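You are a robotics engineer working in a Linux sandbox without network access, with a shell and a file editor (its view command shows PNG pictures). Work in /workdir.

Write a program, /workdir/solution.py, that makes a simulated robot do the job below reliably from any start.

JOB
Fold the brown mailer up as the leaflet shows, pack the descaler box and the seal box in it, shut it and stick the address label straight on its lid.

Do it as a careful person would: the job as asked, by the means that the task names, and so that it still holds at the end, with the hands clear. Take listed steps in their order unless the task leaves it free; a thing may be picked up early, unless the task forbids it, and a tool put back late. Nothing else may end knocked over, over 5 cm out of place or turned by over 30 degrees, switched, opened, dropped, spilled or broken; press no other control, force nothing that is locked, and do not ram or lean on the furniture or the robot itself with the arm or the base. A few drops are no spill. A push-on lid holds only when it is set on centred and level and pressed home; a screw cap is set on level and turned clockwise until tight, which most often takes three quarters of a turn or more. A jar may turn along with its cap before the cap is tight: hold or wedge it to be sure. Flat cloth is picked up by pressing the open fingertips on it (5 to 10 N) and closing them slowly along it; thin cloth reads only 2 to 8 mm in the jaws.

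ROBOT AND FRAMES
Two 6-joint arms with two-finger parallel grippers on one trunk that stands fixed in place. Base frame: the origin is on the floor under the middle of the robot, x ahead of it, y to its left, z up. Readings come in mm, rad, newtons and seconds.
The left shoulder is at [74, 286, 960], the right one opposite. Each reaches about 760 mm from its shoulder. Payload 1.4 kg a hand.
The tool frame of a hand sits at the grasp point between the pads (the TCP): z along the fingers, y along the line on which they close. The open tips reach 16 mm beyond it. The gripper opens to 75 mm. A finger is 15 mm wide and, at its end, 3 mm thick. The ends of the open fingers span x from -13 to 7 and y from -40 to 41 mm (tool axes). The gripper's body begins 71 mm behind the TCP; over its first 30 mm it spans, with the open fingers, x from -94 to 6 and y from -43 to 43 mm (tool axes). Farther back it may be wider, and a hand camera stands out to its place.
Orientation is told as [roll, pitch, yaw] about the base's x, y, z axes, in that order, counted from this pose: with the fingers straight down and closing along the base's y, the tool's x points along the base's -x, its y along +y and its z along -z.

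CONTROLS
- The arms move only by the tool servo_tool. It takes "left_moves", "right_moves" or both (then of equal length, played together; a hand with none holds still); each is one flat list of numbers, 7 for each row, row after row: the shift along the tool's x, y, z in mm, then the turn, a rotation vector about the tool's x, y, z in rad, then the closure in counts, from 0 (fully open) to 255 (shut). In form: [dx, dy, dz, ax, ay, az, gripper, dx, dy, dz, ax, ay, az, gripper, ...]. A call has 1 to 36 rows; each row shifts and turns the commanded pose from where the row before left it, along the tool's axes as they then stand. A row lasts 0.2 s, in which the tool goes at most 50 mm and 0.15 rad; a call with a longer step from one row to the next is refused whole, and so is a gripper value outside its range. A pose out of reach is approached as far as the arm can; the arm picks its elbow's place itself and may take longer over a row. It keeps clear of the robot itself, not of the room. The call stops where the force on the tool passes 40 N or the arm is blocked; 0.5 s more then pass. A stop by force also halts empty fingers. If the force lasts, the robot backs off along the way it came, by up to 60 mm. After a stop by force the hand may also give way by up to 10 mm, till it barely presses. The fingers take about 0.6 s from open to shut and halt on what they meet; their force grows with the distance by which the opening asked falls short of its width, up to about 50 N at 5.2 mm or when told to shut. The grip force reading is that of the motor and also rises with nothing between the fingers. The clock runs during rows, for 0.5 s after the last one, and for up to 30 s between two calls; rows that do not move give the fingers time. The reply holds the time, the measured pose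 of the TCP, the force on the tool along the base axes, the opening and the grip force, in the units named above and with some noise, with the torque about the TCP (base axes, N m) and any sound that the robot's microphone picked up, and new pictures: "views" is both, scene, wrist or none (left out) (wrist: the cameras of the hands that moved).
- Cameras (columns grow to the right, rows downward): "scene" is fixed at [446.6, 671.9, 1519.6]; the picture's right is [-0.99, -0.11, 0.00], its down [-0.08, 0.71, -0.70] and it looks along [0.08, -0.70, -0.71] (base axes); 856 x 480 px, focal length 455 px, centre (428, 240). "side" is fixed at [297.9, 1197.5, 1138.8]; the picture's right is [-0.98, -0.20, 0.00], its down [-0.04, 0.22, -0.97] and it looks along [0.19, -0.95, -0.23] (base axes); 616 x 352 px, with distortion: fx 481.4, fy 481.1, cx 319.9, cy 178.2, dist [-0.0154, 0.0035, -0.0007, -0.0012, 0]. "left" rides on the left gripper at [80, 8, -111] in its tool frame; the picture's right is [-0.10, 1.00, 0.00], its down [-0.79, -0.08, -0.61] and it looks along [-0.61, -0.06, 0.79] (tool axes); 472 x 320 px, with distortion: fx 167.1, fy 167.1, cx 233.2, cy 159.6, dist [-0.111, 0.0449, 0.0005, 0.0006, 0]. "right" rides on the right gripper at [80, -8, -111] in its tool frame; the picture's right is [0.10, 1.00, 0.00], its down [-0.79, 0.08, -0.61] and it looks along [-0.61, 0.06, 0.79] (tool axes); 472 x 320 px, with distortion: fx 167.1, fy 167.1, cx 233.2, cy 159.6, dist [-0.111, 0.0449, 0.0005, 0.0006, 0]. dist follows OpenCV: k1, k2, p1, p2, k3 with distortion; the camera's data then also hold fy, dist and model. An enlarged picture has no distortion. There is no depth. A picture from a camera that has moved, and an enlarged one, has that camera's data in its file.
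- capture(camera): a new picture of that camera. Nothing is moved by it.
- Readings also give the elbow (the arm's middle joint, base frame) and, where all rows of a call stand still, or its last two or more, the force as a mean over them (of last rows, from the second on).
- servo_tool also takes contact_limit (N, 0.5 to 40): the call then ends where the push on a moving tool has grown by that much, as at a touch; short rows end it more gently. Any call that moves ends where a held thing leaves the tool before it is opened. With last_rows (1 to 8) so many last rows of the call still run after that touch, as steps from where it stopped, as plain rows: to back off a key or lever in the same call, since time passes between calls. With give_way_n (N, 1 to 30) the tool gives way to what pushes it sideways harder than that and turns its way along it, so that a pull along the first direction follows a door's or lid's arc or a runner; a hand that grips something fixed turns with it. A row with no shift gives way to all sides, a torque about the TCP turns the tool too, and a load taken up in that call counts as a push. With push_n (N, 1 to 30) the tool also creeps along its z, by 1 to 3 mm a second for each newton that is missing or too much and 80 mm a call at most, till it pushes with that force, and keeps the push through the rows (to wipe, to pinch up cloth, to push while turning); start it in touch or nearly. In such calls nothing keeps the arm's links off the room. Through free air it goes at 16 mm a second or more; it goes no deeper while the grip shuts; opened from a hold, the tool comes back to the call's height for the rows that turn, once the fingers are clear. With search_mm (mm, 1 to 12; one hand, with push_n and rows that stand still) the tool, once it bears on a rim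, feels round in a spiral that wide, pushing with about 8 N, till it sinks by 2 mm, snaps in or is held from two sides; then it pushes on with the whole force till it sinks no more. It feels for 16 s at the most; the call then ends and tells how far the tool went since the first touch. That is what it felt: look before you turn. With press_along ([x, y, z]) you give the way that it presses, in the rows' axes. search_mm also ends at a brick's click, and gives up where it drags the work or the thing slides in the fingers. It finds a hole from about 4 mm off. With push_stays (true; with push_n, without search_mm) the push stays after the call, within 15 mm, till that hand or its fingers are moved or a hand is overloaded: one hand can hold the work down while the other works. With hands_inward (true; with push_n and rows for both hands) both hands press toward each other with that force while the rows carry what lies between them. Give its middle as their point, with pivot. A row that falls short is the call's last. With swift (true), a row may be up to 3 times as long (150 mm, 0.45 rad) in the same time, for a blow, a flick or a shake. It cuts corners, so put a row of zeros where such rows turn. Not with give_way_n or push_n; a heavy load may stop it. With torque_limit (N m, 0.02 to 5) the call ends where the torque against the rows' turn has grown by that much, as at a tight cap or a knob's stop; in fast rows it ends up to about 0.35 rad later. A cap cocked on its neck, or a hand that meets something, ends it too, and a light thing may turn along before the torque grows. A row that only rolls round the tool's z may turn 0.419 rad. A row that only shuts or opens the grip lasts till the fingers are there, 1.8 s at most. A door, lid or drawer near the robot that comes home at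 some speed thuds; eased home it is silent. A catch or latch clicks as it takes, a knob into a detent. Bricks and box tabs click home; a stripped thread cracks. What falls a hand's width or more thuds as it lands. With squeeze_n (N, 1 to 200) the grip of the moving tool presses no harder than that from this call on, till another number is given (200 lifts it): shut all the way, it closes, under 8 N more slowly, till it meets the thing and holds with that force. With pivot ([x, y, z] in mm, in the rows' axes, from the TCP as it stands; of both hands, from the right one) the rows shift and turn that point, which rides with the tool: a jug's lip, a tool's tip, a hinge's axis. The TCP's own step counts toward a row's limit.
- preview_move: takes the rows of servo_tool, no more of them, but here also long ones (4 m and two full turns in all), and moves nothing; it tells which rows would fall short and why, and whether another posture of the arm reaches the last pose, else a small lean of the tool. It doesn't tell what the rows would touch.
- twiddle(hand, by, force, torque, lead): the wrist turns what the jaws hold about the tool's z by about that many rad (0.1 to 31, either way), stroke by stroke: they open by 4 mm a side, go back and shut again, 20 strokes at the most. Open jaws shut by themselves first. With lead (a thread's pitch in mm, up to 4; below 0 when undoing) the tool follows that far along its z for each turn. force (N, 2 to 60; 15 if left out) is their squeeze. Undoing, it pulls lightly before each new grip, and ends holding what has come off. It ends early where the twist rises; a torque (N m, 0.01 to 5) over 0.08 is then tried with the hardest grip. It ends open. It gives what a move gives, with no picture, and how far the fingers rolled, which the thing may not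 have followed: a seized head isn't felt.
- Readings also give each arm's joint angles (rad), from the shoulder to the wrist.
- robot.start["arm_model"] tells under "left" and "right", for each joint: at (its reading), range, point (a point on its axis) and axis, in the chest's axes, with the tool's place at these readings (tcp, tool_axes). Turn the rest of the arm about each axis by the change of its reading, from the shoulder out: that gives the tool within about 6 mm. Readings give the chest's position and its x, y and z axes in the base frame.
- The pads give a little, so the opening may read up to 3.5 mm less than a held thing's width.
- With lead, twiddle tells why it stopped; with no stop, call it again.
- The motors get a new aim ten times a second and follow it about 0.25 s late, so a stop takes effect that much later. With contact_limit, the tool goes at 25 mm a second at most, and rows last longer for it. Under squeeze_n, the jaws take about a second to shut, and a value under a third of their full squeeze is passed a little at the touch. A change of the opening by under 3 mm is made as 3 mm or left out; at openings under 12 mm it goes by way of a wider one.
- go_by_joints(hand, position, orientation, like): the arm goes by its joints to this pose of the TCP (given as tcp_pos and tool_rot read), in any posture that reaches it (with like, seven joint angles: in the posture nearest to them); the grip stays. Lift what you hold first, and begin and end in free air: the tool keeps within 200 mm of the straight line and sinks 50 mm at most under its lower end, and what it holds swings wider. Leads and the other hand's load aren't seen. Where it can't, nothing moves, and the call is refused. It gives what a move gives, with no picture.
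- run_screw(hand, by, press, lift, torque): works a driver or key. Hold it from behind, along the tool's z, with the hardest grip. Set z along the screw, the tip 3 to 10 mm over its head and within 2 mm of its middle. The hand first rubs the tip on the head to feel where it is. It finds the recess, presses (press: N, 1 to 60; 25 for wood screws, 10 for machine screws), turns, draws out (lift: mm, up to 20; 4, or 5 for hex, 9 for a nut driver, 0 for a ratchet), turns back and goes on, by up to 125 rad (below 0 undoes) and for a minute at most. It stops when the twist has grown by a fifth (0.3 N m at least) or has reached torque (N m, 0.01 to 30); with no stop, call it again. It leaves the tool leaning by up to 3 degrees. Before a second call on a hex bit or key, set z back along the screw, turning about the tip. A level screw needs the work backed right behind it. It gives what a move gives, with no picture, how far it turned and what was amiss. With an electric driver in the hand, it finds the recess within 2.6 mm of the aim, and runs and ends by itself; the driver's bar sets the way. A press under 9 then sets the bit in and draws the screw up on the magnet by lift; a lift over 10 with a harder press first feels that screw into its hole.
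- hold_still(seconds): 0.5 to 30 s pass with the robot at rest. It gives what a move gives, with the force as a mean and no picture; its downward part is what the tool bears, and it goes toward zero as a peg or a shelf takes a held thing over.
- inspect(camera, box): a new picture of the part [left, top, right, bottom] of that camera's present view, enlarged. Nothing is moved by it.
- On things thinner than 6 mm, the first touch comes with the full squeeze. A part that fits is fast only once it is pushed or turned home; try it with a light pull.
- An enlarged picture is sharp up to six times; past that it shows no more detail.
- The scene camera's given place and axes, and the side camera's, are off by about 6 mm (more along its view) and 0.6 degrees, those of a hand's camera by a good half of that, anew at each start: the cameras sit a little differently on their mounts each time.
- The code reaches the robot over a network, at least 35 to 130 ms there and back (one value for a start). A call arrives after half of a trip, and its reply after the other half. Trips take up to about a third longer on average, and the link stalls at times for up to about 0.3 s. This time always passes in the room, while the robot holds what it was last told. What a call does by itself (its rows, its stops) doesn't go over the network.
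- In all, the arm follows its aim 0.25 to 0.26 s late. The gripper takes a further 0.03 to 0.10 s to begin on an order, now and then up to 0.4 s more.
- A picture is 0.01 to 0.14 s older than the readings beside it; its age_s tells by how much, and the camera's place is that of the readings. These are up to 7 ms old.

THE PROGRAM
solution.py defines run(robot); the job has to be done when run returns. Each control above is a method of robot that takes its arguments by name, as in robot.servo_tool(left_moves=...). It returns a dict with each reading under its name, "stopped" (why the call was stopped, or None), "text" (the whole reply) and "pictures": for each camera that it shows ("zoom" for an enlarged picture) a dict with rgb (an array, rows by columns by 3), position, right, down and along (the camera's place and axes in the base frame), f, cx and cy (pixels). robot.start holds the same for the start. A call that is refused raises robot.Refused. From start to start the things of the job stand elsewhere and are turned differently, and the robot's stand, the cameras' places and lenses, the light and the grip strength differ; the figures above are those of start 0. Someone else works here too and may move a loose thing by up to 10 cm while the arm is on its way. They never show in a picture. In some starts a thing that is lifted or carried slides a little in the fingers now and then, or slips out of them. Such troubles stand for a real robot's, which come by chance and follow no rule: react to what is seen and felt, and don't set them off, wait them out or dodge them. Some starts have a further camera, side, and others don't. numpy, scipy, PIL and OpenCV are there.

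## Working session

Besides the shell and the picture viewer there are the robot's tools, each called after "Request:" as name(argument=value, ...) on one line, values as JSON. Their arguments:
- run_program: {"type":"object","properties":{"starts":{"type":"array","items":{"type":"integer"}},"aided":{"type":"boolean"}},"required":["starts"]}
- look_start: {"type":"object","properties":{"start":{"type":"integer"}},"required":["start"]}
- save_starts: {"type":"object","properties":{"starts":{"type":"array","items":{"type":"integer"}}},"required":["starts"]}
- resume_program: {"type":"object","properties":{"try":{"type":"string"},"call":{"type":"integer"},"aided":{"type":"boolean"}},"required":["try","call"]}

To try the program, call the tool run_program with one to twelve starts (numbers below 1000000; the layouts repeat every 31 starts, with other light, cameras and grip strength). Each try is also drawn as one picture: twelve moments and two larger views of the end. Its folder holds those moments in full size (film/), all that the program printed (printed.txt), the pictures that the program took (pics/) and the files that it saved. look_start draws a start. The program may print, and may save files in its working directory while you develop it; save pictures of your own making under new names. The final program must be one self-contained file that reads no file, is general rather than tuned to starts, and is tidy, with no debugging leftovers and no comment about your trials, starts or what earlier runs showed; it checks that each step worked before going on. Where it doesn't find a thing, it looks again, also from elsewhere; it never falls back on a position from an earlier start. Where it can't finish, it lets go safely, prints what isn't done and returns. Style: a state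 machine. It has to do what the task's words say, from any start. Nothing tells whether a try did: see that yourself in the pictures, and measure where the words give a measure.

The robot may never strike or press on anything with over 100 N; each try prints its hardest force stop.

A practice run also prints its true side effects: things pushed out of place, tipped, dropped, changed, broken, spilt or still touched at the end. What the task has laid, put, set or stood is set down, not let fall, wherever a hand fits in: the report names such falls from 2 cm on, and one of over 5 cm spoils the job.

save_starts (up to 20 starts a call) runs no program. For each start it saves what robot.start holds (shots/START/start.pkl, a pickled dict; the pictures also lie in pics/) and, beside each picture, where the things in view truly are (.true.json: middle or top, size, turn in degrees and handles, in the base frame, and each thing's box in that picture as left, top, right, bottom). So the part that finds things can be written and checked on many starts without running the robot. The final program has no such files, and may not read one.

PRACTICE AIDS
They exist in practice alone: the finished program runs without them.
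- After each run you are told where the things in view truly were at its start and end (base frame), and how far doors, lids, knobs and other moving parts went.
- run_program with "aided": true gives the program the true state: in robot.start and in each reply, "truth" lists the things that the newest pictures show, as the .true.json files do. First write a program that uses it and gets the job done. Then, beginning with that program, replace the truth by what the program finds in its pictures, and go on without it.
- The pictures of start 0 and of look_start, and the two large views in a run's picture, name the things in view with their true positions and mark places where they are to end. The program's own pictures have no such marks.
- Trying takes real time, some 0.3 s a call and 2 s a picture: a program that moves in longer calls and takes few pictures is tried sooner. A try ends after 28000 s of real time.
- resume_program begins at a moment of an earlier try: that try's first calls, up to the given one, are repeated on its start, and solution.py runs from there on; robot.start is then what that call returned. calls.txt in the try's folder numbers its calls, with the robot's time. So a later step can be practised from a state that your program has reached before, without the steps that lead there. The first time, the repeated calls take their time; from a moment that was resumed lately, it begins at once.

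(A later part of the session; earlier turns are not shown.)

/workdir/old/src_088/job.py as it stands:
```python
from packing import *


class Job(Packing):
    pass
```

```bash
cd /workdir; cat src/job.py
```

```text
from packing import *

# ---------------------------------------------------------------- the state machine

MOST_VISITS, MOST_TROUBLES = 16, 4
MOST_ASKEW, MOST_PROUD = 6.0, 8.0


class Job(Packing):
    """Each state looks at how things stand, does its step if that is still to do, and names the state that follows.
    After trouble the hands let go, the mailer is looked over, and the same state is entered anew."""

    def work(self, state):
        troubled, visits, troubles = False, Counter(), Counter()
        while state and visits[state] < MOST_VISITS and troubles[state] < MOST_TROUBLES:
            visits[state] += 1
            try:
                if troubled:
                    self.recover()
                self.mark(state.__name__)
                state, troubled = state(), False
            except (Trouble, ValueError, self.hands.robot.Refused) as trouble:
                print(f"Trouble in {state.__name__.replace('_', ' ')}: {trouble}")
                self.note_trouble()
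                troubles[state] += 1
                troubled = True
        if state:
            print(f"Not done: {state.__name__.replace('_', ' ')}, and the steps after it")
        self.leave()

    def recover(self):
        self.clear_hands()
        if not self.at_work:
            self.find_blank()
        if self.calibrated:
            self.look(drift=30, least=0)
            self.lookout("left", self.mailer.place(0, 0, 30), 340)
            self.look(dict.fromkeys(self.at_work, 40), 20, least=0)
            self.look(dict.fromkeys(self.at_work, 12), least=0.25)
            self.park("left")

    def leave(self):
        for step in (self.clear_hands, self.put_back):
            try:
                step()
            except (Trouble, self.hands.robot.Refused) as trouble:
                print(f"Not done: taking the hands clear ({trouble})")

    def fetching(self):
        self.find_blank()
        if self.lies_at(TURNING_SPOT, 30):
            return self.calibrating
        self.slide_blank(TURNING_SPOT)
        return self.fetching

    def calibrating(self):
        if not self.lies_at(TURNING_SPOT, 45):
            return self.fetching
        self.calibrate()
        return self.placing

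    def placing(self):
        self.at_work, yaw = (), self.mailer.place.yaw
        if abs(yaw - WALL_SPOT.yaw) < 9:
            if self.lies_at(WALL_SPOT, 35):
                return self.raising_back
            self.park("right")
            self.slide_blank(WALL_SPOT)
        elif not self.lies_at(TURNING_SPOT, 60):
            self.park("right")
            self.slide_blank(TURNING_SPOT)
        elif yaw < -60:
            self.turn_blank(-48, vec(-205, 57, 0), -V)
        else:
            s = np.sign(WALL_SPOT.yaw - yaw)
            self.turn_blank(WALL_SPOT.yaw, vec(s * 83, 265, 0), -s * U)
        self.look(drift=20)
        return self.placing

    def raising_back(self):
        self.at_work, angles = ("back", "lid", "flap"), self.mailer.angles
        if angles["back"] > 80:
            return self.raising_front
        if not self.lies_at(WALL_SPOT, 45):
            self.slide_blank(WALL_SPOT)
            self.look(drift=20)
        self.raise_back_wall()
        return self.raising_back

    def raising_front(self):
        self.at_work = "front", "back", "lid", "flap"
        if self.mailer.angles["front"] > 62:
            self.park("right")
            return self.folding_right_ears
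        if self.mailer.angles["front"] < 33:
            if self.mailer.angles["back"] < 72:
                return self.raising_back
            if not self.lies_at(WALL_SPOT, 90):
                self.slide_blank(WALL_SPOT)
                self.look({"back": 5, "lid": 8}, 20)
            self.wedge_front_wall()
            self.lift_front_wall()
        if self.mailer.angles["front"] < 33:
            raise Trouble("the front wall was not lifted")
        self.overfold_front_wall()
        return self.raising_front

    def folding_right_ears(self):
        self.at_work = "front", "back", "right back ear", "right front ear"
        self.hold_front(-62, 0.43)
        self.carry(Frame(385, 285, -86))
        self.fold_ears("right")
        return self.raising_right_side

    def raising_right_side(self):
        self.at_work = "front", "back", "right outer", "right rim", "right inner"
        if self.mailer.angles["right outer"] > 32:
            return self.rolling_right_side
        self.hold_front(-62, 0.43)
        self.carry(Frame(400, 335, -86))
        if not self.ears_are_in("right"):
            return self.folding_right_ears
        self.raise_side("right", ROLLING_SPOT)
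        return self.raising_right_side if self.mailer.angles["right outer"] > 32 else self.folding_right_ears

    def rolling_right_side(self):
        self.hold_front(-62, 0.43)
        self.carry(ROLLING_SPOT)
        self.roll_side("right")
        return self.folding_left_ears

    def folding_left_ears(self):
        self.at_work = "lid", "left back ear", "left front ear"
        self.hold_side("right")
        self.carry(LEFT_SIDE_SPOT)
        self.fold_ears("left")
        return self.raising_left_side

    def raising_left_side(self):
        self.at_work = "left outer", "left rim", "left inner"
        if self.mailer.angles["left outer"] > 32:
            return self.rolling_left_side
        self.hold_side("right")
        self.carry(LEFT_SIDE_SPOT)
        if not self.ears_are_in("left"):
            return self.folding_left_ears
        self.raise_side("left")
        return self.raising_left_side if self.mailer.angles["left outer"] > 32 else self.folding_left_ears

    def rolling_left_side(self):
        self.hold_side("right")
        self.carry(LEFT_SIDE_SPOT)
        self.roll_side("left")
        return self.placing_for_packing

    def placing_for_packing(self):
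        self.at_work = ("lid",)
        self.hold_side("left")
        self.park("right")
        self.carry(Frame(430, 172, -55), 2)
        self.clear_hands()
        self.look({"lid": 8})
        return self.surveying

    def surveying(self):
        self.find_label()
        self.find(SEALS)
        return self.packing

    def packing(self):
        left_out = [carton for carton in (DESCALER, SEALS) if carton.name not in self.packed]
        if not left_out:
            return self.placing_for_wings
        if not self.hands["right"].loaded and not any(self.fetch(carton) for carton in left_out):
            raise Trouble(f"the {left_out[0].name} lies out of reach")
        if self.hands["right"].loaded:
            self.put()
        return self.packing

    def placing_for_wings(self):
        self.park("right")
        self.look({"lid": 8})
        self.hold_side("left")
        self.carry(Frame(415, 225, -56), 2)
        return self.folding_left_wing

    def folding_left_wing(self):
        self.at_work = "lid", "left wing"
        if self.mailer.angles["left wing"] > WING_IS_IN:
            return self.folding_right_wing
        self.hold_side("right")
        self.carry(self.mailer.place, 10)
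        self.fold_wing("left")
        return self.folding_left_wing

    def folding_right_wing(self):
        self.at_work = "lid", "right wing"
        if self.mailer.angles["right wing"] > WING_IS_IN:
            return self.folding_flap
        self.hold_front(-48, 1.15)
        self.park("right")
        self.carry(Frame(402, 165, -88))
        self.fold_wing("right")
        return self.folding_right_wing

    def folding_flap(self):
        self.at_work = "lid", "flap"
        if self.mailer.angles["flap"] > 40:
            return self.placing_for_lid
        self.hold_front(-48, 1.15)
        self.carry(Frame(380, 156, -90), within=6)
        self.crease_flap("right")
        return self.folding_flap

    def placing_for_lid(self):
        self.park("right")
        self.hold_front(-48, 1.15)
        self.carry(Frame(380, 202, -84), 2)
        self.release()
        self.look({"lid": 10, "flap": 15})
        return self.shutting

    def shutting(self):
        if self.mailer.angles["lid"] > LID_IS_TUCKED:
            return self.pressing_lid
        if self.mailer.angles["lid"] < 20:
            self.lean_lid()
        else:
            self.tuck_lid()
        return self.shutting

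    def pressing_lid(self):
        if self.press_lid() > MOST_PROUD:
            raise Trouble("the lid does not come down")
        self.look_at_lid()
        return self.peeling_label if self.mailer.angles["lid"] > LID_IS_TUCKED else self.shutting

    def peeling_label(self):
        self.at_work = ("lid",)
        self.find_label()
        self.park("left", "right")
        self.peel()
        return self.sticking_label

    def sticking_label(self):
        side = self.label_plan[0]
        if self.label_is_on_feeder():
            self.hands[side].unload()
            return self.peeling_label
        if self.hands[side].loaded:
            self.stick()
        return self.pressing_label

    def pressing_label(self):
        place = self.label_on_lid()
        if place is None:
            return self.peeling_label
        self.dab(place)
        return self.checking

    def checking(self):
        place = self.label_on_lid()
        self.look_at_lid()
        if self.mailer.angles["lid"] < LID_IS_TUCKED:
            print("Not done: the lid has come open again")
        if place is None or abs(wrap(place.yaw - self.mailer.place.yaw, 180)) > MOST_ASKEW:
            print("Not done: the label does not lie straight on the lid")


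def run(robot):
    job = Job(robot)
    job.work(job.fetching)
```

```bash
cd /workdir; cat src/folding.py
```

```text
from skills import *

# ---------------------------------------------------------------- folding and shutting the mailer

TURNING_SPOT, WALL_SPOT = Frame(395, 280, 0), Frame(410, 235, 10)
ROLLING_SPOT, LEFT_SIDE_SPOT = Frame(388, 250, -78), Frame(410, 225, -84)
HOLD_DOWN, EAR_IS_IN, WING_IS_IN, LID_IS_TUCKED = 15.0, 25.0, 72.0, 72.0
PALM = vec(6, 0, -67)
EAR_KNOTS = (-36, 40, 100, 150)
EAR_STROKES = {  # how far back a right ear may stand, where it is touched, and at each knot the fingers' lean and where they face
    "back": (-46, (141, 96), ((-54, 20, 276), (-47, 25, 268), (-46, 42, 233), (-54, 55, 214))),
    "front": (-3, (136, -98), ((-46, 3, 249), (-46, 12, 249), (-46, 45, 249), (-62, 30, 249))),
}
LIFT_KNOTS = (20, 34, 46, 58, 66, 78)
LIFT_STROKE = (  # at each knot, the fingers' lean along u and v, their opening, and the share of the force that goes toward the crease
    (18, 56, 68, 0), (28, 49, 60, 0), (34, 42, 51, 0), (36, 36, 44, 0), (36, 49, 42, 0.2), (36, 58, 42, 0.3))
ROLL = (  # the inner and the outer fingertip, and the force, each outward and upward
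    ((180, 88), (207, 72), (0, 0)), ((150, 105), (187, 77), (-1, 0)), ((105, 120), (150, 73), (-1.5, 0)),
    ((63, 108), (116, 55), (-2, -1.5)), ((45, 85), (99, 40), (-2, -3)), ((42, 64), (99, 38), (-1, -2.5)),
    ((48, 40), (99, 30), (-1, -2)), ((54, 20), (99, 20), (-1, -2)), ((56, 8), (99, 9), (-1, -2)))
TUCK = (  # the lid's and the flap's angle, the fingers' lean and slack, and the force backward and downward
    (42, 78, 0, 20, 1.3, 1.6), (46, 92, 3, 10, 2.2, 2), (48, 106, 10, 5, 2.8, 2), (50, 118, 18, 3, 3, 1.8),
    (58, 118, 26, 2, 2.4, 2.2), (66, 120, 33, 2, 2, 2.6), (72, 124, 36, 2, 1.5, 3))
ROLL_ANEW = (((125, 98), (162, 36), (0, 0)), ((100, 102), (135, 42), (-1, 0)), ((65, 100), (108, 42), (-2, -1))) + ROLL[4:]


class Folding(Skills):
    def __init__(self, robot):
        super().__init__(robot)
        self.clicks_before = {}

    def find_blank(self):
        """Looks for the flat mailer with the scene camera, and failing that with a hand's."""
        self.park("left", "right")
        for side, spot in ((None, None), ("left", (430, 200)), ("right", (430, 0)), ("left", (400, 350))):
            view = self.lookout(side, vec(*spot, TABLE), 400) if side else self.eyes.scene_view()
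            place, score = find_blank(view.camera)
            self.park("left", "right")
            if score > 0.45:
                self.mailer = Mailer(place)
                return
        raise Trouble("the flat mailer was not found")

    def slide_blank(self, target):
        if self.mailer.angles["back"] + self.mailer.angles["lid"] > 65:
            self.pin_floor()
        else:
            self.pin("left", self.mailer.place(0, 0, CARD), tool_axes(-Z, -X), force=6)
        self.drag("left", target.origin)
        self.lift_off("left", 110 * Z)

    def turn_blank(self, yaw, spot, way):
        """The right hand pins the middle of the floor and the left one pushes a spot of the blank's edge round it."""
        hands, place = self.hands, self.mailer.place
        outward = unit((place.origin - SHOULDER["right"]) * [1, 1, 0])
        self.pin("right", place(0, 0, CARD), tool_axes(1.1 * outward - Z, np.cross(outward, Z)), force=6)

        def on_edge(frame, off=0.0, force=0.0):
            point, push = frame(spot - off * way), frame.axes @ way
            away = (point - SHOULDER["left"]) * [1, 1, 0]
            axes = tool_axes(unit(away) * np.clip((np.linalg.norm(away) - 380) / 350, 0, 1) - Z, -away)
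            goal = touching(point, axes, -Z, force=3)
            return goal.shifted(-push * (push @ axes @ (touching(point, axes, push).at - goal.at)), force=goal.force + force * push)

        self.pin("left", on_edge(place, 10).point, on_edge(place, 10).axes, force=3)
        frames = [Frame(*place.origin[:2], angle) for angle in np.linspace(place.yaw, yaw, 2 + int(abs(yaw - place.yaw) / 8))]
        hands.move(speed=80, left=[on_edge(frame, force=3) for frame in frames])
        hands.settle("left", pressed=[Z], within=3)
        self.show("turned", "left", "right")
        self.lift_off("left")
        self.lift_off("right")
        self.mailer.place = frames[-1]

    def wall_pusher(self, panel, across, radius, lean):
        """The goals in which a fingertip pushes a wall over; its lean and its distance from the crease go by the angle."""
        def pushing(angle, force=0.0, off=0.0):
            spot = across, PANELS[panel][2][1] * (HALF_DEPTH + radius(angle))
            goal = self.pushing(panel, spot, self.mailer.place.axes @ lean(angle), angle, off=off)
            return goal.but(force=force * unit(goal.force)) if force else goal

        return pushing

    def crush(self, force, rest):
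        """Presses a folded-over wall down till the left fingertip has sunk to a share of its height."""
        arm, heights = self.hands["left"], []
        for share in (0.55, 0.8, 0.95) + (1,) * 13:
            self.hands.press(dwell=2, left=share * force)
            heights.append(arm.point(arm.goal.at)[2] - TABLE - CARD)
            self.show(f"press {share} {self.mailer.place.local(arm.point(arm.goal.at)).round()}", "left")
            if heights[0] < 20:
                raise Trouble("the wall slipped from under the finger")
            if heights[-1] < rest * heights[0]:
                break

    def raise_back_wall(self):
        """Lifts the lid's edge, slips a finger under it up to the back wall, and presses that wall over toward the floor."""
        hands, place = self.hands, self.mailer.place
        self.swing("left", Goal(place(0, FLAP_EDGE + 30, 110), place.axes @ leaning(0, -5, -U), OPEN))
        self.pin("right", place(0, 2, CARD), place.axes @ leaning(33, 28, -U), force=9)
        self.bear_down("right", hands["right"].goal.but(force=place.axes @ vec(0, 1.5, -11)))
        if self.mailer.point("flap", 0, FLAP_EDGE)[2] < TABLE + 25:
            self.scoop("left", "back", (0, FLAP_EDGE), place.axes @ leaning(0, -5, -U), 44, 4.5, curl=0.04)
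            self.mailer.angles.update(lid=11)
            self.look({"flap": 5, "lid": 15, "back": 5})
        if self.mailer.point("flap", 0, FLAP_EDGE)[2] < TABLE + 20:
            raise Trouble("the lid was not lifted off the table")
        place, pinned = self.mailer.place, hands["right"].point()

        def wedge(radius, degrees, askew, lean, force=(0, 0, 0)):
            along, up = polar(degrees)
            axes = place.axes @ about(Z, askew) @ leaning(0, -lean, -U)
            return Goal(place(0, HALF_DEPTH + radius * along, radius * up), axes, force=place.axes @ force)

        hands.move(left=[wedge(280, 30, 20, 20), wedge(265, 6, 25, 42), wedge(255, 2, 25, 45), wedge(205, 3, 22, 50),
                         wedge(185, 20, 18, 52), wedge(165, 48, 10, 55), wedge(148, 59, 8, 56)])
        hands.move(speed=100, left=[wedge(102, 48, 5, 58), wedge(82, 12, 0, 58)])
        hands.settle("left", within=2)
        hands.move(speed=60, left=[wedge(70, 3, 0, 58, (0, 0, -1)), wedge(50, 3, 0, 58, (0, -2, -1))])
        pushing = self.wall_pusher("back", 0, lambda angle: np.interp(angle, (100, 130), (52, 60)),
                                   lambda angle: leaning(0, -np.interp(angle, (110, 135, 150), (58, 46, 22)), -U))
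        for angle, force in ((20, 4), (45, 4), (75, 4), (100, 5), (120, 7), (133, 9), (141, 11)):
            hands.track("left", [pushing(angle, force)])
            self.show(f"push {angle}", "left")
            if np.linalg.norm(hands["right"].point() - pinned) > 8:
                raise Trouble("the blank slid away")
        hands.press(left=place.axes @ vec(0, -2.5, -9))
        self.lift_off("right", place.axes @ vec(-20, -130, 70))
        self.park("right")
        self.show("unpinned", "left")
        hands.move(left=hands["left"].goal.but(axes=pushing(150).axes))
        self.crush(place.axes @ vec(0, -7.5, -30), 0.47)
        hands.move(speed=100, left=[pushing(150, 10), pushing(135, 3)] + [pushing(angle, off=2) for angle in (115, 90, 70)])
        self.lift_off("left", place.axes @ vec(0, 75, 0))
        self.mailer.angles.update({"back": 95, "lid": -4, "left back ear": -36, "right back ear": -36})
        self.mailer.place = place.moved(*-25 * place.axes[:2, 1], 0)
        self.look({"back": 20, "lid": 10, "flap": 5}, 20)

    def wedge_front_wall(self):
        """The left hand tips the mailer by its lid, so that a right finger gets under the front wall."""
        hands, place = self.hands, self.mailer.place
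        axes, flap = place.axes, self.mailer.poses()["flap"][0]
        grip = self.mailer.gripping("flap", (0, 268), 0.5 * U, 50)
        self.swing("left", grip.shifted(75 * flap[:, 1]))
        hands.settle("left", within=2)
        hands.move(left=grip)
        self.close_on("left", grip, squeeze=25)
        shift = vec(0, 303 - place.origin[1], 0)
        self.mailer.place = place = place.moved(*shift[:2], 0)
        down = grip.shifted(1.12 * shift, gap=0)
        hands.move(speed=80, left=[grip.shifted(10 * Z, gap=0), down.turned(place(-120, 0, 0), about(axes[:, 1], -10)).shifted(6 * Z)])
        hands.settle("left", within=3)
        self.show("lifted", "left")

        def wedge(v):
            return touching(place(-24, v, 1), axes @ leaning(8, 58, -U), -Z, OPEN)

        self.swing("right", wedge(-150).shifted(70 * Z))
        hands.move(right=[wedge(-162).shifted(45 * Z), wedge(-162).shifted(2 * Z)])
        hands.settle("right", within=2)
        hands.move(speed=60, right=wedge(-108).but(force=axes @ vec(0, 1, -1)))
        self.show("under", "right")
        hands.move(speed=60, left=down)
        hands["left"].holding = False
        hands.move(dwell=3, left=down.but(gap=50))
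        hands.move(left=down.shifted(70 * flap[:, 1], gap=50))
        self.look({"front": 10, "back": 5, "lid": 5}, 15)

    def pin_floor(self):
        """The left hand comes down aslant, clear of the standing lid, and rights itself once it bears on the floor."""
        if not self.hands["left"].goal.force.any():
            axes, spot = self.mailer.place.axes, self.mailer.place(28, 13, CARD)
            self.pin("left", spot, axes @ leaning(0, 17, -U), force=8, way=axes @ vec(0, -62, 170))
            self.bear_down("left", touching(spot, axes @ leaning(0, 4, -U), -Z, force=18))
            self.show("pinned", "left", "right")
            if np.linalg.norm(self.hands["left"].miss()[:3]) > 14:
                raise Trouble("the floor could not be pinned")

    def lift_front_wall(self):
        """With the floor pinned, the right finger's pad lifts the front wall by its edge, and its tip then pushes it past upright.
        It does so in short strokes that each end eased, and their force goes by how readily the wall follows."""
        hands, arm, place = self.hands, self.hands["right"], self.mailer.place
        self.pin_floor()

        def lifting(angle, stage, force=0.0, off=0.0):
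            along_u, along_v, gap, inward = (np.interp(stage, LIFT_KNOTS, values) for values in zip(*LIFT_STROKE))
            goal = self.pushing("front", (-24, -HALF_DEPTH - 51), place.axes @ leaning(along_u, along_v, -U), angle, gap, off, -Z)
            along, up = polar(angle)
            return goal.but(force=force * place.axes @ vec(0, up + inward * along, along - inward * up))

        angle, stage, force = 10, 0, 4.0
        for _ in range(24):
            stage = max(stage + 3, angle + 10)
            strokes = [lifting(angle + 10, stage, less) for less in np.arange(force, 0.5, -0.25)]
            goal = min(strokes, key=lambda goal: max(arm.strain(goal), MOST_LIFT))
            hands.move(speed=80, turn=25, right=[strokes[0]] * 3 + [goal])
            arm.correct([goal.force], gain=0.5)
            _, v, height = place.local(arm.point(goal.at))
            reached = np.degrees(np.arctan2(height, -HALF_DEPTH - v))
            angle, force = reached, np.clip(force + (angle + 8 - reached) / 12, 3, 8)
            self.show(f"lift {angle:.0f} {stage:.0f} {force:.1f}", "right")
            if angle > 90:
                break
        arm.trim, rest = np.zeros(6), lifting(angle / 2, 100, off=3)
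        hands.move(right=[lifting(0.75 * angle, 100, 2), rest, rest.shifted(-50 * rest.axes[:, 2])])
        self.mailer.angles["front"] = angle / 2
        self.look({"front": 10}, 6)

    def overfold_front_wall(self):
        """With the floor pinned, the shut right fingers push the front wall so far over that it springs back to nearly upright."""
        hands, start = self.hands, self.mailer.angles["front"]
        self.pin_floor()
        pushing = self.wall_pusher("front", -24, lambda angle: 53,
                                   lambda angle: leaning(np.interp(angle, (40, 120), (8, 32)), np.interp(angle, (70, 130), (58, 45)), -U))
        ready = pushing(start, off=7)
        behind = ready.shifted(-45 * ready.axes[:, 2])
        if self.parked("right"):
            self.swing("right", behind.shifted(40 * Z))
        hands.move(dwell=2, right=behind)
        hands.settle("right", within=3, tries=2)
        hands.move(right=ready)
        hands.settle("right", within=2)
        self.show("again", "right")
        for angle, force in ((70, 2), (90, 4), (110, 5.5), (128, 6.5), (138, 8)):
            hands.track("right", [pushing(angle, force)])
            self.show(f"push {angle}", "right")
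        hands["right"].trim = np.zeros(6)
        hands.move(speed=80, right=[pushing(128, 3)] + [pushing(angle, off=2) for angle in (110, 90, 72, 60)])
        self.lift_off("right", self.mailer.place.axes @ vec(-20, -40, 90))
        self.lift_off("left", 110 * Z)
        self.mailer.angles.update({"front": 73, "left front ear": -3, "right front ear": -3})
        self.look({"front": 20, "back": 6, "lid": 8}, 12)

    def close_on(self, side, goal, least=1.2, squeeze=40):
        self.hands.move(dwell=5, options={"squeeze_n": squeeze}, **{side: goal.but(gap=0)})
        if self.hands[side].gap < least:
            raise Trouble(f"the {side} hand closed on nothing")
        self.hands[side].holding = True

    def take_over(self, side, grip, way, least, spot):
        """A hand comes down along a wall and closes on it; the hand that held the mailer till then lets go."""
        self.swing(side, grip.shifted(1.6 * way))
        self.hands.move(speed=100, **{side: grip.shifted(way)})
        self.hands.settle(side, within=1.5)
        self.hands.move(speed=80, **{side: grip})
        self.hands.settle(side, within=1.5)
        self.close_on(side, grip, least)
        self.release()
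        self.note_hold(side, spot)

    def hold_front(self, across, skew):
        """The left hand takes the front wall, unless it holds the mailer already, and sets that wall upright."""
        if self.held and self.held[0] == "left":
            return
        mailer, spot = self.mailer, vec(across, -HALF_DEPTH, 0)
        grip = mailer.gripping("front", (across, -103), skew * U, 36)
        self.take_over("left", grip, -50 * mailer.poses()["front"][0][:, 1], 1.2, spot)
< truncated lines 257-380 >
... outer"][0]
            hands[side].correct([turn[:, 0], turn[:, 1]], gain=0.6)
            self.show(f"outer {outer}", side, holder)
            if np.linalg.norm(hands[side].miss()[:3]) > 45:
                break
        hands[side].trim = np.zeros(6)
        hands.move(speed=80, **{side: [pulling(75, 12, force=1), pulling(55, 25)]})
        hands[side].holding = False
        hands.move(dwell=2, **{side: pulling(55, 25, 40)})
        hands.move(**{side: pulling(55, 25, 40).shifted(50 * Z)})
        self.mailer = folded(45, 20)
        self.look({f"{side} outer": 20, f"{side} rim": 10, "back": 5})

    def stand_back_wall(self, side):
        """Turns the back wall quite upright by its folded ear, which would else hold the side's rim up."""
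        hands, place = self.hands, self.mailer.place
        grip = Goal(place(SIGN[side] * 99, 35, 49), place.axes @ leaning(0, 43, -V), 36)
        self.swing(side, grip.shifted(60 * Z))
        hands.move(**{side: grip.shifted(30 * Z)})
        hands.settle(side, within=2)
        hands.move(speed=80, **{side: grip})
        hands.settle(side, within=2, tries=2)
        self.close_on(side, grip, -np.inf, 30)
        self.show("ear", side)
        drawn = grip.turned(place(0, HALF_DEPTH, 0), about(place.axes[:, 0], np.clip(96 - self.mailer.angles["back"], 7, 17)))
        drawn = drawn.shifted(-3 * SIGN[side] * place.axes[:, 0], gap=0, force=place.axes @ vec(0, -1.5, -1.5))
        hands.move(speed=40, dwell=2, **{side: drawn})
        self.show("stood", side)
        self.let_go(side, 30, 70 * Z)
        self.mailer.angles["back"] = 90
        self.look({f"{side} outer": 15}, 4)

    def straddling(self, side, inner, outer, force=(0, 0)):
        """The goal with the fingers across a side wall; each tip, and the force, is given outward and upward."""
        s, place = SIGN[side], self.mailer.place
        span = np.subtract(outer, inner)
        along, lean = (np.interp(inner[1], (8, 60), values) for values in ((11, 4), (36, 33)))
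        axes = place.axes @ about(V, s * np.degrees(np.arctan2(-span[1], span[0]))) @ leaning(0, lean, -V)
        gap = np.linalg.norm(span)
        at = TIP - Y * gap / 2 * np.sign(axes[:, 1] @ place.axes[:, 0] * s)
        return Goal(place(s * inner[0], along, inner[1]), axes, gap, at, place.axes @ vec(s * force[0], 0, force[1]))

    def roll_side(self, side):
        """One finger holds the outer wall up while the other rolls the inner wall over and down, and then draws it home."""
        hands, outward = self.hands, SIGN[side] * self.mailer.place.axes[:, 0]
        self.clicks_before.setdefault(side, hands.heard.count("click"))
        if self.mailer.angles[f"{side} rim"] + self.mailer.angles[f"{side} inner"] < 60:
            if self.mailer.angles["back"] < 88 or side == "right":
                self.stand_back_wall(side)
            u, _, height = abs(self.mailer.place.local(self.mailer.point(f"{side} inner", SIGN[side] * SIDE_EDGE, 0)))
            edge = vec(max(u, 180), min(height, 101))
            start, path = self.straddling(side, edge + (25, -21), edge + (48, -32)), ((edge + (2, -21), edge + (27, -34), (0, 0)), *ROLL)
        else:
            start, path = self.straddling(side, (150, 96), (185, 34)), ROLL_ANEW
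        self.swing(side, start.shifted(60 * Z))
        hands.move(**{side: start})
        hands.settle(side, within=2)
        for inner, outer, force in path:
            hands.track(side, [self.straddling(side, inner, outer, force)], pressed=[outward] if outer[0] < 100 else ())
            self.show(f"roll {inner}", side)
            if np.linalg.norm(hands[side].miss()[:3]) > 22:
                raise Trouble(f"the {side} hand was caught in rolling the wall")
        self.mailer.angles.update({f"{side} outer": 60, f"{side} rim": 55, f"{side} inner": 65})
        hands.settle(side, pressed=[outward], within=1.5, tries=2)
        self.show("low", side)
        for inner in (65, 74, 82):
            closing = self.straddling(side, (inner, 8), (99, 8 + (99 - inner) / 20), (-1, -1))
            hands.move(speed=40, dwell=1, options={"squeeze_n": 30}, **{side: closing})
            self.show(f"close {inner}", side)
        self.seat_tabs(side)
        self.mailer.angles.update({f"{side} {part}": 90 for part in ("outer", "rim", "inner", "front ear", "back ear")})
        self.look({"lid": 5, f"{side} outer": 20})
        if self.mailer.angles[f"{side} outer"] < 75:
            raise Trouble(f"the {side} wall has sprung open")
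        self.mailer.angles[f"{side} outer"] = 90

    def seat_tabs(self, side):
        """A pinch at the wall's foot brings the tabs over their slots; the fingers then only guide it while the palm presses the rim."""
        hands, arm, s, place = self.hands, self.hands[side], SIGN[side], self.mailer.place
        pinch = self.straddling(side, (94, 8), (95, 8)).but(gap=0)
        hands.move(speed=60, dwell=4, options={"squeeze_n": 35}, **{side: pinch})
        self.mailer.place = place = place.moved(*(place.local(arm.point())[0] - s * 95.3) * place.axes[:2, 0], 0)
        self.note_hold(*self.held[:2])
        self.show(f"pinched {place.local(arm.point()).round()}", side, OTHER[side])
        arm.trim = np.zeros(6)
        hands.move(dwell=2, **{side: pinch.but(point=arm.point(pinch.at), gap=16)})
        palm = Goal(place(s * 95.3, -40, WALL + 5), place.axes @ leaning(0, 46, -V), 16, PALM)
        hands.move(speed=60, **{side: palm})
        for gap in (9.2, 9.0, 9.5, 8.6, 9.2, 8.0, 9.8):
            hands.move(dwell=6, **{side: palm.but(gap=gap)})
            self.show(f"shut {gap} g{arm.gap}", side)
            for goal in (palm.but(force=-8 * Z, gap=gap), palm.but(force=-14 * Z, gap=gap), palm.but(force=-14 * Z)):
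                if hands.heard.count("click") < self.clicks_before[side] + 2:
                    hands.move(speed=80, dwell=3, **{side: goal})
                    self.show(f"palm {goal.force[2]} g{arm.gap} {hands.heard.count('click')}", side)
            if hands.heard.count("click") >= self.clicks_before[side] + 2:
                self.lift_off(side, 6 * Z)
                return self.let_go(side, 30, 60 * Z)
            hands.move(speed=100, **{side: palm})
        raise Trouble(f"the {side} tabs did not click")

    def crease(self, side, holding, states, rest):
        """Takes a free panel between the fingers, bends it through the states, and lets it go where it rests."""
        hands, grip = self.hands, holding(self.mailer, 0.0).but(gap=40, force=(0, 0, 0))
        self.swing(side, grip.shifted(-75 * grip.axes[:, 2]))
        hands.move(**{side: grip.shifted(-40 * grip.axes[:, 2])})
        hands.settle(side, within=2)
        hands.move(speed=80, **{side: grip})
        hands.settle(side, within=2, tries=2)
        self.close_on(side, grip)
        self.show("gripped", side)
        for share, state in enumerate(states, 1):
            hands.track(side, [holding(self.mailer.folded(state), share / len(states))])
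            self.show(f"bend {list(state.values())}", side, OTHER[side])
        hands[side].trim = np.zeros(6)
        half = {name: (rest[name] + states[-1][name]) / 2 for name in rest}
        back = [holding(self.mailer.folded(state), share).but(force=(0, 0, 0)) for state, share in ((half, 0.8), (rest, 0.6))]
        hands.move(speed=80, **{side: back})
        self.mailer.angles.update(rest)
        self.let_go(side, 34, -70 * hands[side].goal.axes[:, 2])

    def fold_wing(self, side):
        wing = f"{side} wing"
        self.look({"lid": 8, wing: 5})
        if self.mailer.angles[wing] < 38:
            self.crease_wing(side)
        self.pinch_wing(side)
        self.look({"lid": 8, wing: 15})
        if self.mailer.angles[wing] < WING_IS_IN:
            self.look_closer(side, self.mailer.point("lid", 0, FLAP_HINGE), {"lid": 8, wing: 40})

    def crease_wing(self, side):
        s, wing = SIGN[side], f"{side} wing"

        def holding(state, _):
            return state.gripping(wing, (s * 131, 207), -0.7 * V, flat_side=-V)

        self.follow()
        self.crease(side, holding, [{wing: angle} for angle in (30, 60, 88, 110)], {wing: 55})

    def pinch_wing(self, side, most=168.0):
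        """One finger sweeps a creased wing over while the other goes behind the lid; closing folds it nearly flat."""
        hands, s, wing, radius = self.hands, SIGN[side], f"{side} wing", 42
        start = self.mailer.angles[wing]

        def pinching(angle, off=0.0):
            lid = self.mailer.poses()["lid"][0]
            gap = radius * polar(max(angle, 90))[1] + np.interp(angle, (105, 145, most), (16, 3, 0))
            axes, share = lid @ tool_axes(-s * U - 0.58 * V, s * U), np.interp(angle, (start, 110, 125, most), (0, 1.2, 1.2, 0.4))
            goal = self.pushing(wing, (s * (WING_HINGE + radius), 207), axes, angle, gap, off, lid[:, 2])
            return goal.but(force=share * np.linalg.norm(goal.force) * -s * lid[:, 0])

        self.follow()
        ready = pinching(start, 14)
        self.swing(side, ready.shifted(-70 * ready.axes[:, 2]))
        hands.move(**{side: ready.shifted(-30 * ready.axes[:, 2])})
        hands.settle(side, within=2)
        hands.move(speed=80, **{side: [ready, pinching(start)]})
        for angle in (start + 14, start + 28, 98, 112, 126, 140, 154):
            self.follow()
            hands.track(side, [pinching(angle)])
            self.show(f"sweep {angle:.0f}", side, OTHER[side])
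        self.follow()
        hands.move(dwell=3, **{side: pinching(most)})
        self.show(f"pinched {hands[side].gap}", side, OTHER[side])
        hands[side].trim = np.zeros(6)
        clear = pinching(most).held_at(np.zeros(3)).shifted(26 * self.mailer.poses()["lid"][0][:, 2], gap=OPEN, force=(0, 0, 0))
        hands.move(speed=80, **{side: [pinching(145), pinching(125), clear]})
        hands.move(**{side: clear.shifted(-110 * clear.axes[:, 2])})
        self.mailer.angles[wing] = 0.54 * most

    def lean_lid(self):
        """The underside of the fingers bears on the lid's top edge and draws it forward, so that the wings enter."""
        hands, place = self.hands, self.mailer.place

        def bearing(angle, off=0.0):
            state, axes = self.mailer.folded({"lid": angle}), place.axes @ leaning(0, max(48, angle), -V)
            lid = state.poses()["lid"][0]
            return Goal(state.point("lid", 0, FLAP_HINGE + 1.5, 0) - off * axes[:, 0], axes, 40, vec(7, 0, -2),
                        0 * Z if off else 1.3 * lid[:, 2] - 2.5 * lid[:, 1])

        start = self.mailer.angles["lid"]
        self.swing("left", bearing(start, 50))
        hands.move(left=bearing(start, 12))
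        hands.settle("left", within=2)
        for angles in np.array_split(np.linspace(start, 56, 12), 4):
            hands.move(speed=60, left=[bearing(angle) for angle in angles])
            self.show(f"lean {angles[-1]:.0f}", "left")
        hands.move(speed=80, left=[bearing(45).but(force=(0, 0, 0)), bearing(30, 5), bearing(25, 50)])
        self.mailer.angles["lid"] = 30
        self.park("left")
        self.look({"lid": 15, "flap": 15})

    def tuck_lid(self):
        """With the right hand behind the box, one left finger folds the flap in while the other leads the lid down."""
        hands, place = self.hands, self.mailer.place
        stops = [touching(place(70, HALF_DEPTH + 13 + lean / 5, 0), place.axes @ leaning(steep, lean, -V), -Z)
                 for lean in (0, 4, 8, 12, 16) for steep in (-42, -35, -49)]
        stop = max(stops, key=lambda stop: min(8, self.room("right", [stop, stop.shifted(70 * unit(Z - stop.axes[:, 2]))], self.fixtures)))
        self.pin("right", stop.point, stop.axes, force=9, way=70 * unit(Z - stop.axes[:, 2]))
        self.show("backstop", "right")

        def straddling(lid, flap, lean, slack=0.0, back=0.0, down=0.0, off=0.0):
            state, axes = self.mailer.folded({"lid": lid, "flap": flap}), place.axes @ about(U, lean) @ leaning(18, 0, -U)
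            backward = np.sign(axes[:, 1] @ place.axes[:, 1])
            spot, inward = state.point("flap", 34, FLAP_HINGE + 45, -off), state.poses()["lid"][0][:, 2]
            gap = min(OPEN, slack + backward * (state.point("lid", 0, FLAP_HINGE, 0) - spot) @ inward / (axes[:, 1] @ inward))
            return Goal(spot, axes, gap, TIP + vec(7, -backward * gap / 2, 0), place.axes @ vec(0, back, -down))

        def pressing(lid, lean, gap, force):
            state, axes = self.mailer.folded({"lid": lid}), place.axes @ about(U, lean) @ leaning(18, 0, -U)
            at = TIP + vec(7, gap / 2 * np.sign(axes[:, 1] @ place.axes[:, 1]), 0)
            return Goal(state.point("lid", 34, FLAP_HINGE - 52, 0), axes, gap, at, -force * Z)

        lid, flap = self.mailer.angles["lid"], self.mailer.angles["flap"]
        ready = straddling(lid, flap, 8, OPEN, off=8)
        self.swing("left", ready.shifted(40 * Z))
        hands.move(left=ready)
        hands.settle("left", within=2)
        for angle, *rest in ((29, flap + 10, 4, OPEN, 0.3, 0.7), *TUCK):
            hands.track("left", [straddling(max(angle, lid + 2), *rest)], speed=40)
            self.show(f"tuck {angle:.0f} {rest[0]:.0f}", "left", "right")
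        for state in ((73, 22, 57, 4.5), (75, 6, 57, 4.5), (78, 3, OPEN, 4.5), (90, 3, OPEN, 5), (90, 3, OPEN, 10)):
            hands.move(speed=40, dwell=1, left=pressing(*state))
            self.show(f"pressed {state}", "left")
        self.lift_off("left", 110 * Z)
        self.lift_off("right")
        self.look_at_lid()

    def press_lid(self):
        """Presses the lid home near its front edge; tells how much higher than on a shut lid the fingertips come to rest."""
        place, arm = self.mailer.place, self.hands["left"]
        self.pin("left", place(0, -40, WALL + CARD / 2), place.axes @ leaning(0, 0, -V), force=10)
        proud = -arm.miss()[2]
        self.show(f"proud {proud:.1f}", "left")
        self.lift_off("left")
        return proud

    def look_at_lid(self):
        """Looks whether the lid has stayed down, and if it has not, how its flap stands."""
        self.mailer.angles.update(lid=90, flap=90)
        self.park("left", "right")
        self.look({"lid": 25}, 12)
        if self.mailer.angles["lid"] < LID_IS_TUCKED:
            self.mailer.angles["flap"] = 60
            self.look_closer("left", self.mailer.place(0, -HALF_DEPTH, WALL), {"lid": 25, "flap": 40})
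            self.park("left")

    def crease_flap(self, side):
        def holding(state, share):
            goal = state.gripping("flap", (0, 288), -SIGN[side] * np.tan(np.radians(62 - 10 * share)) * U)
            return goal.but(force=-2 * state.poses()["lid"][0][:, 2])

        self.look({"lid": 8, "flap": 5})
        states = [{"lid": lid, "flap": flap} for lid, flap in ((-18, 35), (-32, 70), (-40, 96), (-44, 116))]
        self.crease(side, holding, states, {"lid": -15, "flap": 55})
        self.look({"lid": 10, "flap": 20})
```

```bash
cd /workdir; cat src/seeing.py
```

```text
from cameras import *

# ---------------------------------------------------------------- seeing the folded mailer


def panel_edges(step=4.0):
    """For each panel, points round the edge of both its faces, and the way along the edge at each."""
    edges = {}
    for name, (*_, corners) in PANELS.items():
        points, ways = [], []
        for a, b in zip(corners, corners[1:] + corners[:1]):
            a, b = vec(*a, 0), vec(*b, 0)
            count = max(1, int(np.linalg.norm(b - a) / step))
            points += [a + (b - a) * (i + 0.5) / count for i in range(count)]
            ways += [unit(b - a)] * count
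        edges[name] = np.vstack([points, points + CARD * Z]), np.vstack([ways, ways])
    return edges


def panel_rings():
    """Each panel's outline, with enough points on it to bend in a wide lens."""
    return {name: np.array([vec(*a, CARD / 2) + vec(*np.subtract(b, a), 0) * t
                            for a, b in zip(corners, corners[1:] + corners[:1]) for t in (0, 0.25, 0.5, 0.75)])
            for name, (*_, corners) in PANELS.items()}


def panel_grids(step=14.0):
    """Points spread over each panel."""
    grid = np.mgrid[-240:240:step, -130:310:step].reshape(2, -1).T
    return {name: np.vstack([RINGS[name]] + [vec(*p, CARD / 2) for p in grid if cv2.pointPolygonTest(np.float32(corners), p, False) > 0])
            for name, (*_, corners) in PANELS.items()}


EDGES, RINGS = panel_edges(), panel_rings()
GRIDS = panel_grids()


class Mailer:
    """Where the mailer lies and how far each of its creases is folded, in degrees."""

    def __init__(self, place, angles=()):
        self.place, self.angles = place, {**dict.fromkeys(PANELS, 0.0), **dict(angles)}

    def changed(self, change, names):
        angles = {**self.angles, **{name: self.angles[name] + more for name, more in zip(names, change[3:])}}
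        return Mailer(self.place.moved(*change[:3]), {**angles, "lid": min(90, angles["lid"])})

    def folded(self, angles, place=None):
        return Mailer(place or self.place, {**self.angles, **angles})

    def gripping(self, panel, spot, skew, gap=0.0, flat_side=None):
        """The goal with a spot of a panel between the pads. The fingers point toward its crease and along skew;
        unless told otherwise, their flat side faces away from skew."""
        turn, shift = self.poses()[panel]
        axes = tool_axes(skew - PANELS[panel][2], -skew if flat_side is None else flat_side)
        return Goal(turn @ vec(*spot, CARD / 2) + shift, turn @ axes, gap, np.zeros(3))

    def poses(self):
        return {name: (self.place.axes @ turn, self.place(shift)) for name, (turn, shift) in panel_poses(self.angles).items()}

    def point(self, panel, u, v, w=CARD / 2):
        turn, shift = self.poses()[panel]
        return turn @ vec(u, v, w) + shift

    def edges(self):
        poses = self.poses()
        return (np.vstack([EDGES[name][0] @ turn.T + shift for name, (turn, shift) in poses.items()]),
                np.vstack([EDGES[name][1] @ turn.T for name, (turn, _) in poses.items()]))

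    def spheres(self):
        points = np.vstack([GRIDS[name] @ turn.T + shift for name, (turn, shift) in self.poses().items()])
        return np.c_[points, np.full(len(points), 3.0)]

    def faces(self, finely=False):
        return [(RINGS[name] + w * Z) @ turn.T + shift for name, (turn, shift) in self.poses().items()
                for w in ((-CARD / 2, CARD / 2) if finely else (0,))]

    def looks(self, view):
        """How much each pixel looks like this thing, the image in which its edges show, and the pixels that tell nothing."""
        camera = view.camera
        return camera.card(), camera.warmth(), view.hidden | camera.dark(2) | (cv2.dilate(camera.blue(), np.ones((9, 9))) > 0.6)


class Block:
    """A carton or the label: its size, its colour, and where the middle of its top lies."""

    def __init__(self, name, size, colour=None, place=None):
        self.name, self.size, self.colour, self.place = name, vec(*size), colour, place
        self.outline = np.array([(1, 1), (-1, 1), (-1, -1), (1, -1)]) * self.size[:2] / 2

    def at(self, place):
        return type(self)(self.name, self.size, self.colour, place)

    def changed(self, change, names):
        return self.at(self.place.moved(*change))

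    def lines(self, count):
        top, share = np.c_[self.outline, np.zeros(4)], np.linspace(0, 1, count, endpoint=False)[:, None]
        bottom = top - self.size[2] * Z
        ends = [*zip(top, np.roll(top, -1, 0)), *zip(bottom, np.roll(bottom, -1, 0)), *zip(top, bottom)]
        return [self.place(a + (b - a) * share) for a, b in ends[:12 if self.size[2] else 4]]

    def edges(self):
        lines = [line[2:-1:1 if k < 8 else 3] for k, line in enumerate(self.lines(20))]
        return np.vstack(lines), np.vstack([np.tile(unit(line[1] - line[0]), (len(line), 1)) for line in lines])

    def faces(self, finely=False):
        top = np.vstack(self.lines(4)[:4])
        return [top - depth * self.place.axes[:, 2] for depth in np.linspace(0, self.size[2], 1 + int(self.size[2] / 2))]

    def gaps(self, spheres):
        beyond = abs(self.place.local(spheres[:, :3]) + self.size[2] / 2 * Z) - self.size / 2
        return np.linalg.norm(np.maximum(beyond, 0), axis=1) + np.minimum(beyond.max(1), 0) - spheres[:, 3]

    def looks(self, view):
        tint = self.colour(view.camera)
        return np.clip(tint, 0, 1), tint, view.hidden

    def search(self, view, region, height, stand=None):
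        """How well this thing matches at best in a view, and the thing in that place; it may lie on a dark stand of a given outline."""
        likeness, _, hidden = self.looks(view)
        against = 1 - likeness if stand is None else view.camera.black()
        score, place = match_shape(view.camera, np.float32((likeness - against) / 2 * (hidden == 0)), [self.outline],
                                   12 if stand is None else stand, height, region, 3.0, range(-180, 0 if stand is None else 180, 6))
        return score, self.at(place)


class Sheet(Block):
    """The label in hand: it may turn and tilt about the spot by which it is held, and hang in the hand's shadow."""

    def changed(self, change, names):
        spot, (rise, bend, twist) = vec(0, -28, 0), change[3:]
        place = self.place.moved(*change[:3])
        place.axes = place.axes @ about(X, bend) @ about(Y, twist)
        place.origin = self.place(spot) + vec(*change[:2], rise) - place.axes @ spot
        return self.at(place)

    def looks(self, view):
        least = view.camera.filled(view.camera.image.min(2))
        pixels = view.camera.project(self.place(np.mgrid[-24:25:4, -8:36:4, :1].reshape(3, -1).T))
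        tint = (least / np.percentile(sample(least, pixels), 70) - 0.4) / 0.5
        return np.clip(tint, 0, 1), tint, view.hidden


def silhouette(thing, camera, scale, finely=False):
    mask = np.zeros([int(n * scale) for n in camera.image.shape[:2]], np.uint8)
    for face in thing.faces(finely):
        cv2.fillPoly(mask, [np.int32(np.clip((camera.project(face) + 0.5) * scale - 0.5, -4000, 4000) * 16)], 1, shift=4)
    return mask


class View:
    """A camera in its true place, and which of its pixels the robot hides."""

    def __init__(self, camera, hidden):
        self.camera, self.hidden = camera, np.uint8(hidden)


def surprise(change, spread):
    """How unlikely a change is. That of a measure in doubt is told in many small parts, lest it pass for an outlier."""
    share = change / spread
    return np.r_[share[:3], np.tile(0.4 * share[3:], 25)]


def cover_best(sights, thing, names, spread):
    """Moves a thing and what is doubtful of its shape, step by smaller step, till its silhouette covers its colour best."""
    change, ballots = np.zeros(len(spread)), []
    for camera, likeness, _, hidden in sights:
        scale = (200 if isinstance(thing, Mailer) else 470) / camera.image.shape[1]
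        size = [int(n * scale) for n in camera.image.shape[1::-1]]
        ballots.append((camera, scale, cv2.resize((likeness - 0.5) * (hidden == 0), size, interpolation=cv2.INTER_AREA)))

    def merit(x):
        moved = thing.changed(x, names)
        return sum((votes * silhouette(moved, camera, scale)).sum() for camera, scale, votes in ballots) - 2 * (surprise(x, spread) ** 2).sum()

    best = merit(change)
    for size in (1, 0.5, 0.25, 0.25, 0.12):
        for k in range(len(spread)):
            shares = np.arange(-3, 3.1, 0.25) if size == 1 and spread[k] > 30 else (-2, -1, -0.5, 0.5, 1, 2)
            for trial in [change + np.eye(len(spread))[k] * spread[k] * size * share for share in shares]:
                score = merit(trial)
                if score > best:
                    best, change = score, trial
    return change


def fit_outline(sights, thing, names, spread):
    """The thing with its outline laid on the edges in the pictures, and the share of that outline that was found."""
    change = cover_best(sights, thing, names, spread)
    for reach in (6, 4, 3, 2):
        guess, found, expected = thing.changed(change, names), [], 0
        points, ways = guess.edges()
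        for camera, likeness, image, hidden in sights:
            cover = silhouette(guess, camera, 2.0, True)
            pixels, normals = camera.normals(points, ways)
            normals *= np.where(sample(cover, 2 * (pixels + 3 * normals) + 0.5) > 0, -1, 1)[:, None]
            covered = [sample(cover, 2 * (pixels + k * normals) + 0.5) > 0 for k in (-3, 0.9, 2, 4)]
            seen = covered[0] & ~np.any(covered[1:], 0) & camera.shows(pixels) & (sample(hidden, pixels) == 0)
            if seen.sum() > 10:
                edges, fall = find_edges(image, pixels[seen], normals[seen], reach)
                clear = (fall > 0.2 * np.percentile(fall, 75)) & (sample(likeness, edges - 3 * normals[seen]) > 0.2)
                found.append((camera, np.flatnonzero(seen)[clear], edges[clear], normals[seen][clear]))
                expected += seen.sum()
        if not found:
            return thing, 0.0

        def misfit(x):
            points = thing.changed(x, names).edges()[0]
            return np.concatenate([((camera.project(points[used]) - edges) * normals).sum(1)
                                   for camera, used, edges, normals in found] + [surprise(x, spread)])

        fit = least_squares(misfit, change, loss="cauchy", f_scale=max(0.7, reach / 4), x_scale=spread, ftol=1e-4)
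        change = fit.x
    return thing.changed(change, names), (abs(fit.fun[:sum(len(used) for _, used, *_ in found)]) < 1.5).sum() / expected


def fit_thing(views, thing, doubts, drift=8.0):
    """The thing as the views show it, and the share of its outline found; the doubts tell how far each measure may be off.
    Where the fit is poor, the thing is also sought closer to where it should be, and farther from there."""
    sights, best = [(view.camera, *thing.looks(view)) for view in views], (thing, -1.0)
    for reach in (drift, drift / 4, drift + 30):
        found, share = fit_outline(sights, thing, list(doubts), vec(reach, reach, min(10, reach / 2.5), *doubts.values()))
        if share > best[1] + 0.08:
            best = found, share
        if best[1] > 0.6:
            break
    return best


class Eyes:
    """Takes pictures and puts their cameras in their true places."""

    def __init__(self, hands):
        self.hands, self.robot = hands, hands.robot
        self.gains = {name: colour_gains(name, self.robot.start["pictures"][name]) for name in ("scene", *SIGN)}
        self.scene = Camera(self.robot.start["pictures"]["scene"], self.gains["scene"])
        self.scene_error = np.zeros(6), self.scene.position

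    def picture(self, name):
        return Camera(self.robot.capture(camera=name)["pictures"][name], self.gains[name])

    def share_hidden(self, spheres):
        """How much of the table the spheres hide from the scene camera."""
        rays = np.mgrid[220:700:30, -400:500:30, TABLE:TABLE + 1].reshape(3, -1).T - self.scene.position
        rays /= np.linalg.norm(rays, axis=1, keepdims=True)
        centres = spheres[:, :3] - self.scene.position
        return ((centres**2).sum(1) - (rays @ centres.T) ** 2 < (spheres[:, 3] + 15) ** 2).any(1).mean()

    def robot_mask(self, camera, sides):
        mask = np.zeros(camera.image.shape[:2], np.uint8)
        for arm in (self.hands[side] for side in sides):
            for sphere in arm_spheres(arm.side, arm.joints + arm.errors[:6], arm.gap):
                centre = sphere[:3] + arm.errors[6:9]
                depth = (centre - camera.position) @ camera.axes[:, 2]
                if depth > 1.5 * sphere[3]:
                    radius = (sphere[3] + 5) / depth * camera.focal[0] + 2
                    cv2.circle(mask, [int(v) for v in camera.project(centre)], int(radius), 1, -1)
        return mask

    def hand_view(self, side):
        arm, camera = self.hands[side], self.picture(side)
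        true = true_camera(arm, camera, joints_of_picture(arm, camera), arm.errors)
        hidden = hand_mask(in_hand(camera, side, arm.errors[11:]), arm.gap) | self.robot_mask(true, set(SIGN) - {side})
        return View(true, hidden)

    def scene_view(self, centre=None, half=300.0):
        if centre is None:
            camera = self.picture("scene")
        else:
            given = self.scene.moved(*self.scene_error)
            pixels = given.project(centre + half * np.array([X, -X, Y, -Y, 0.8 * Z]))
            size = vec(*self.scene.image.shape[1::-1])
            box = np.r_[np.clip(pixels.min(0), 0, size - 40), np.clip(pixels.max(0), 40, size)]
            camera = Camera(self.robot.inspect(camera="scene", box=[int(v) for v in box])["pictures"]["zoom"], self.gains["scene"])
        camera = camera.moved(*self.scene_error)
        return View(camera, self.robot_mask(camera, SIGN))
```

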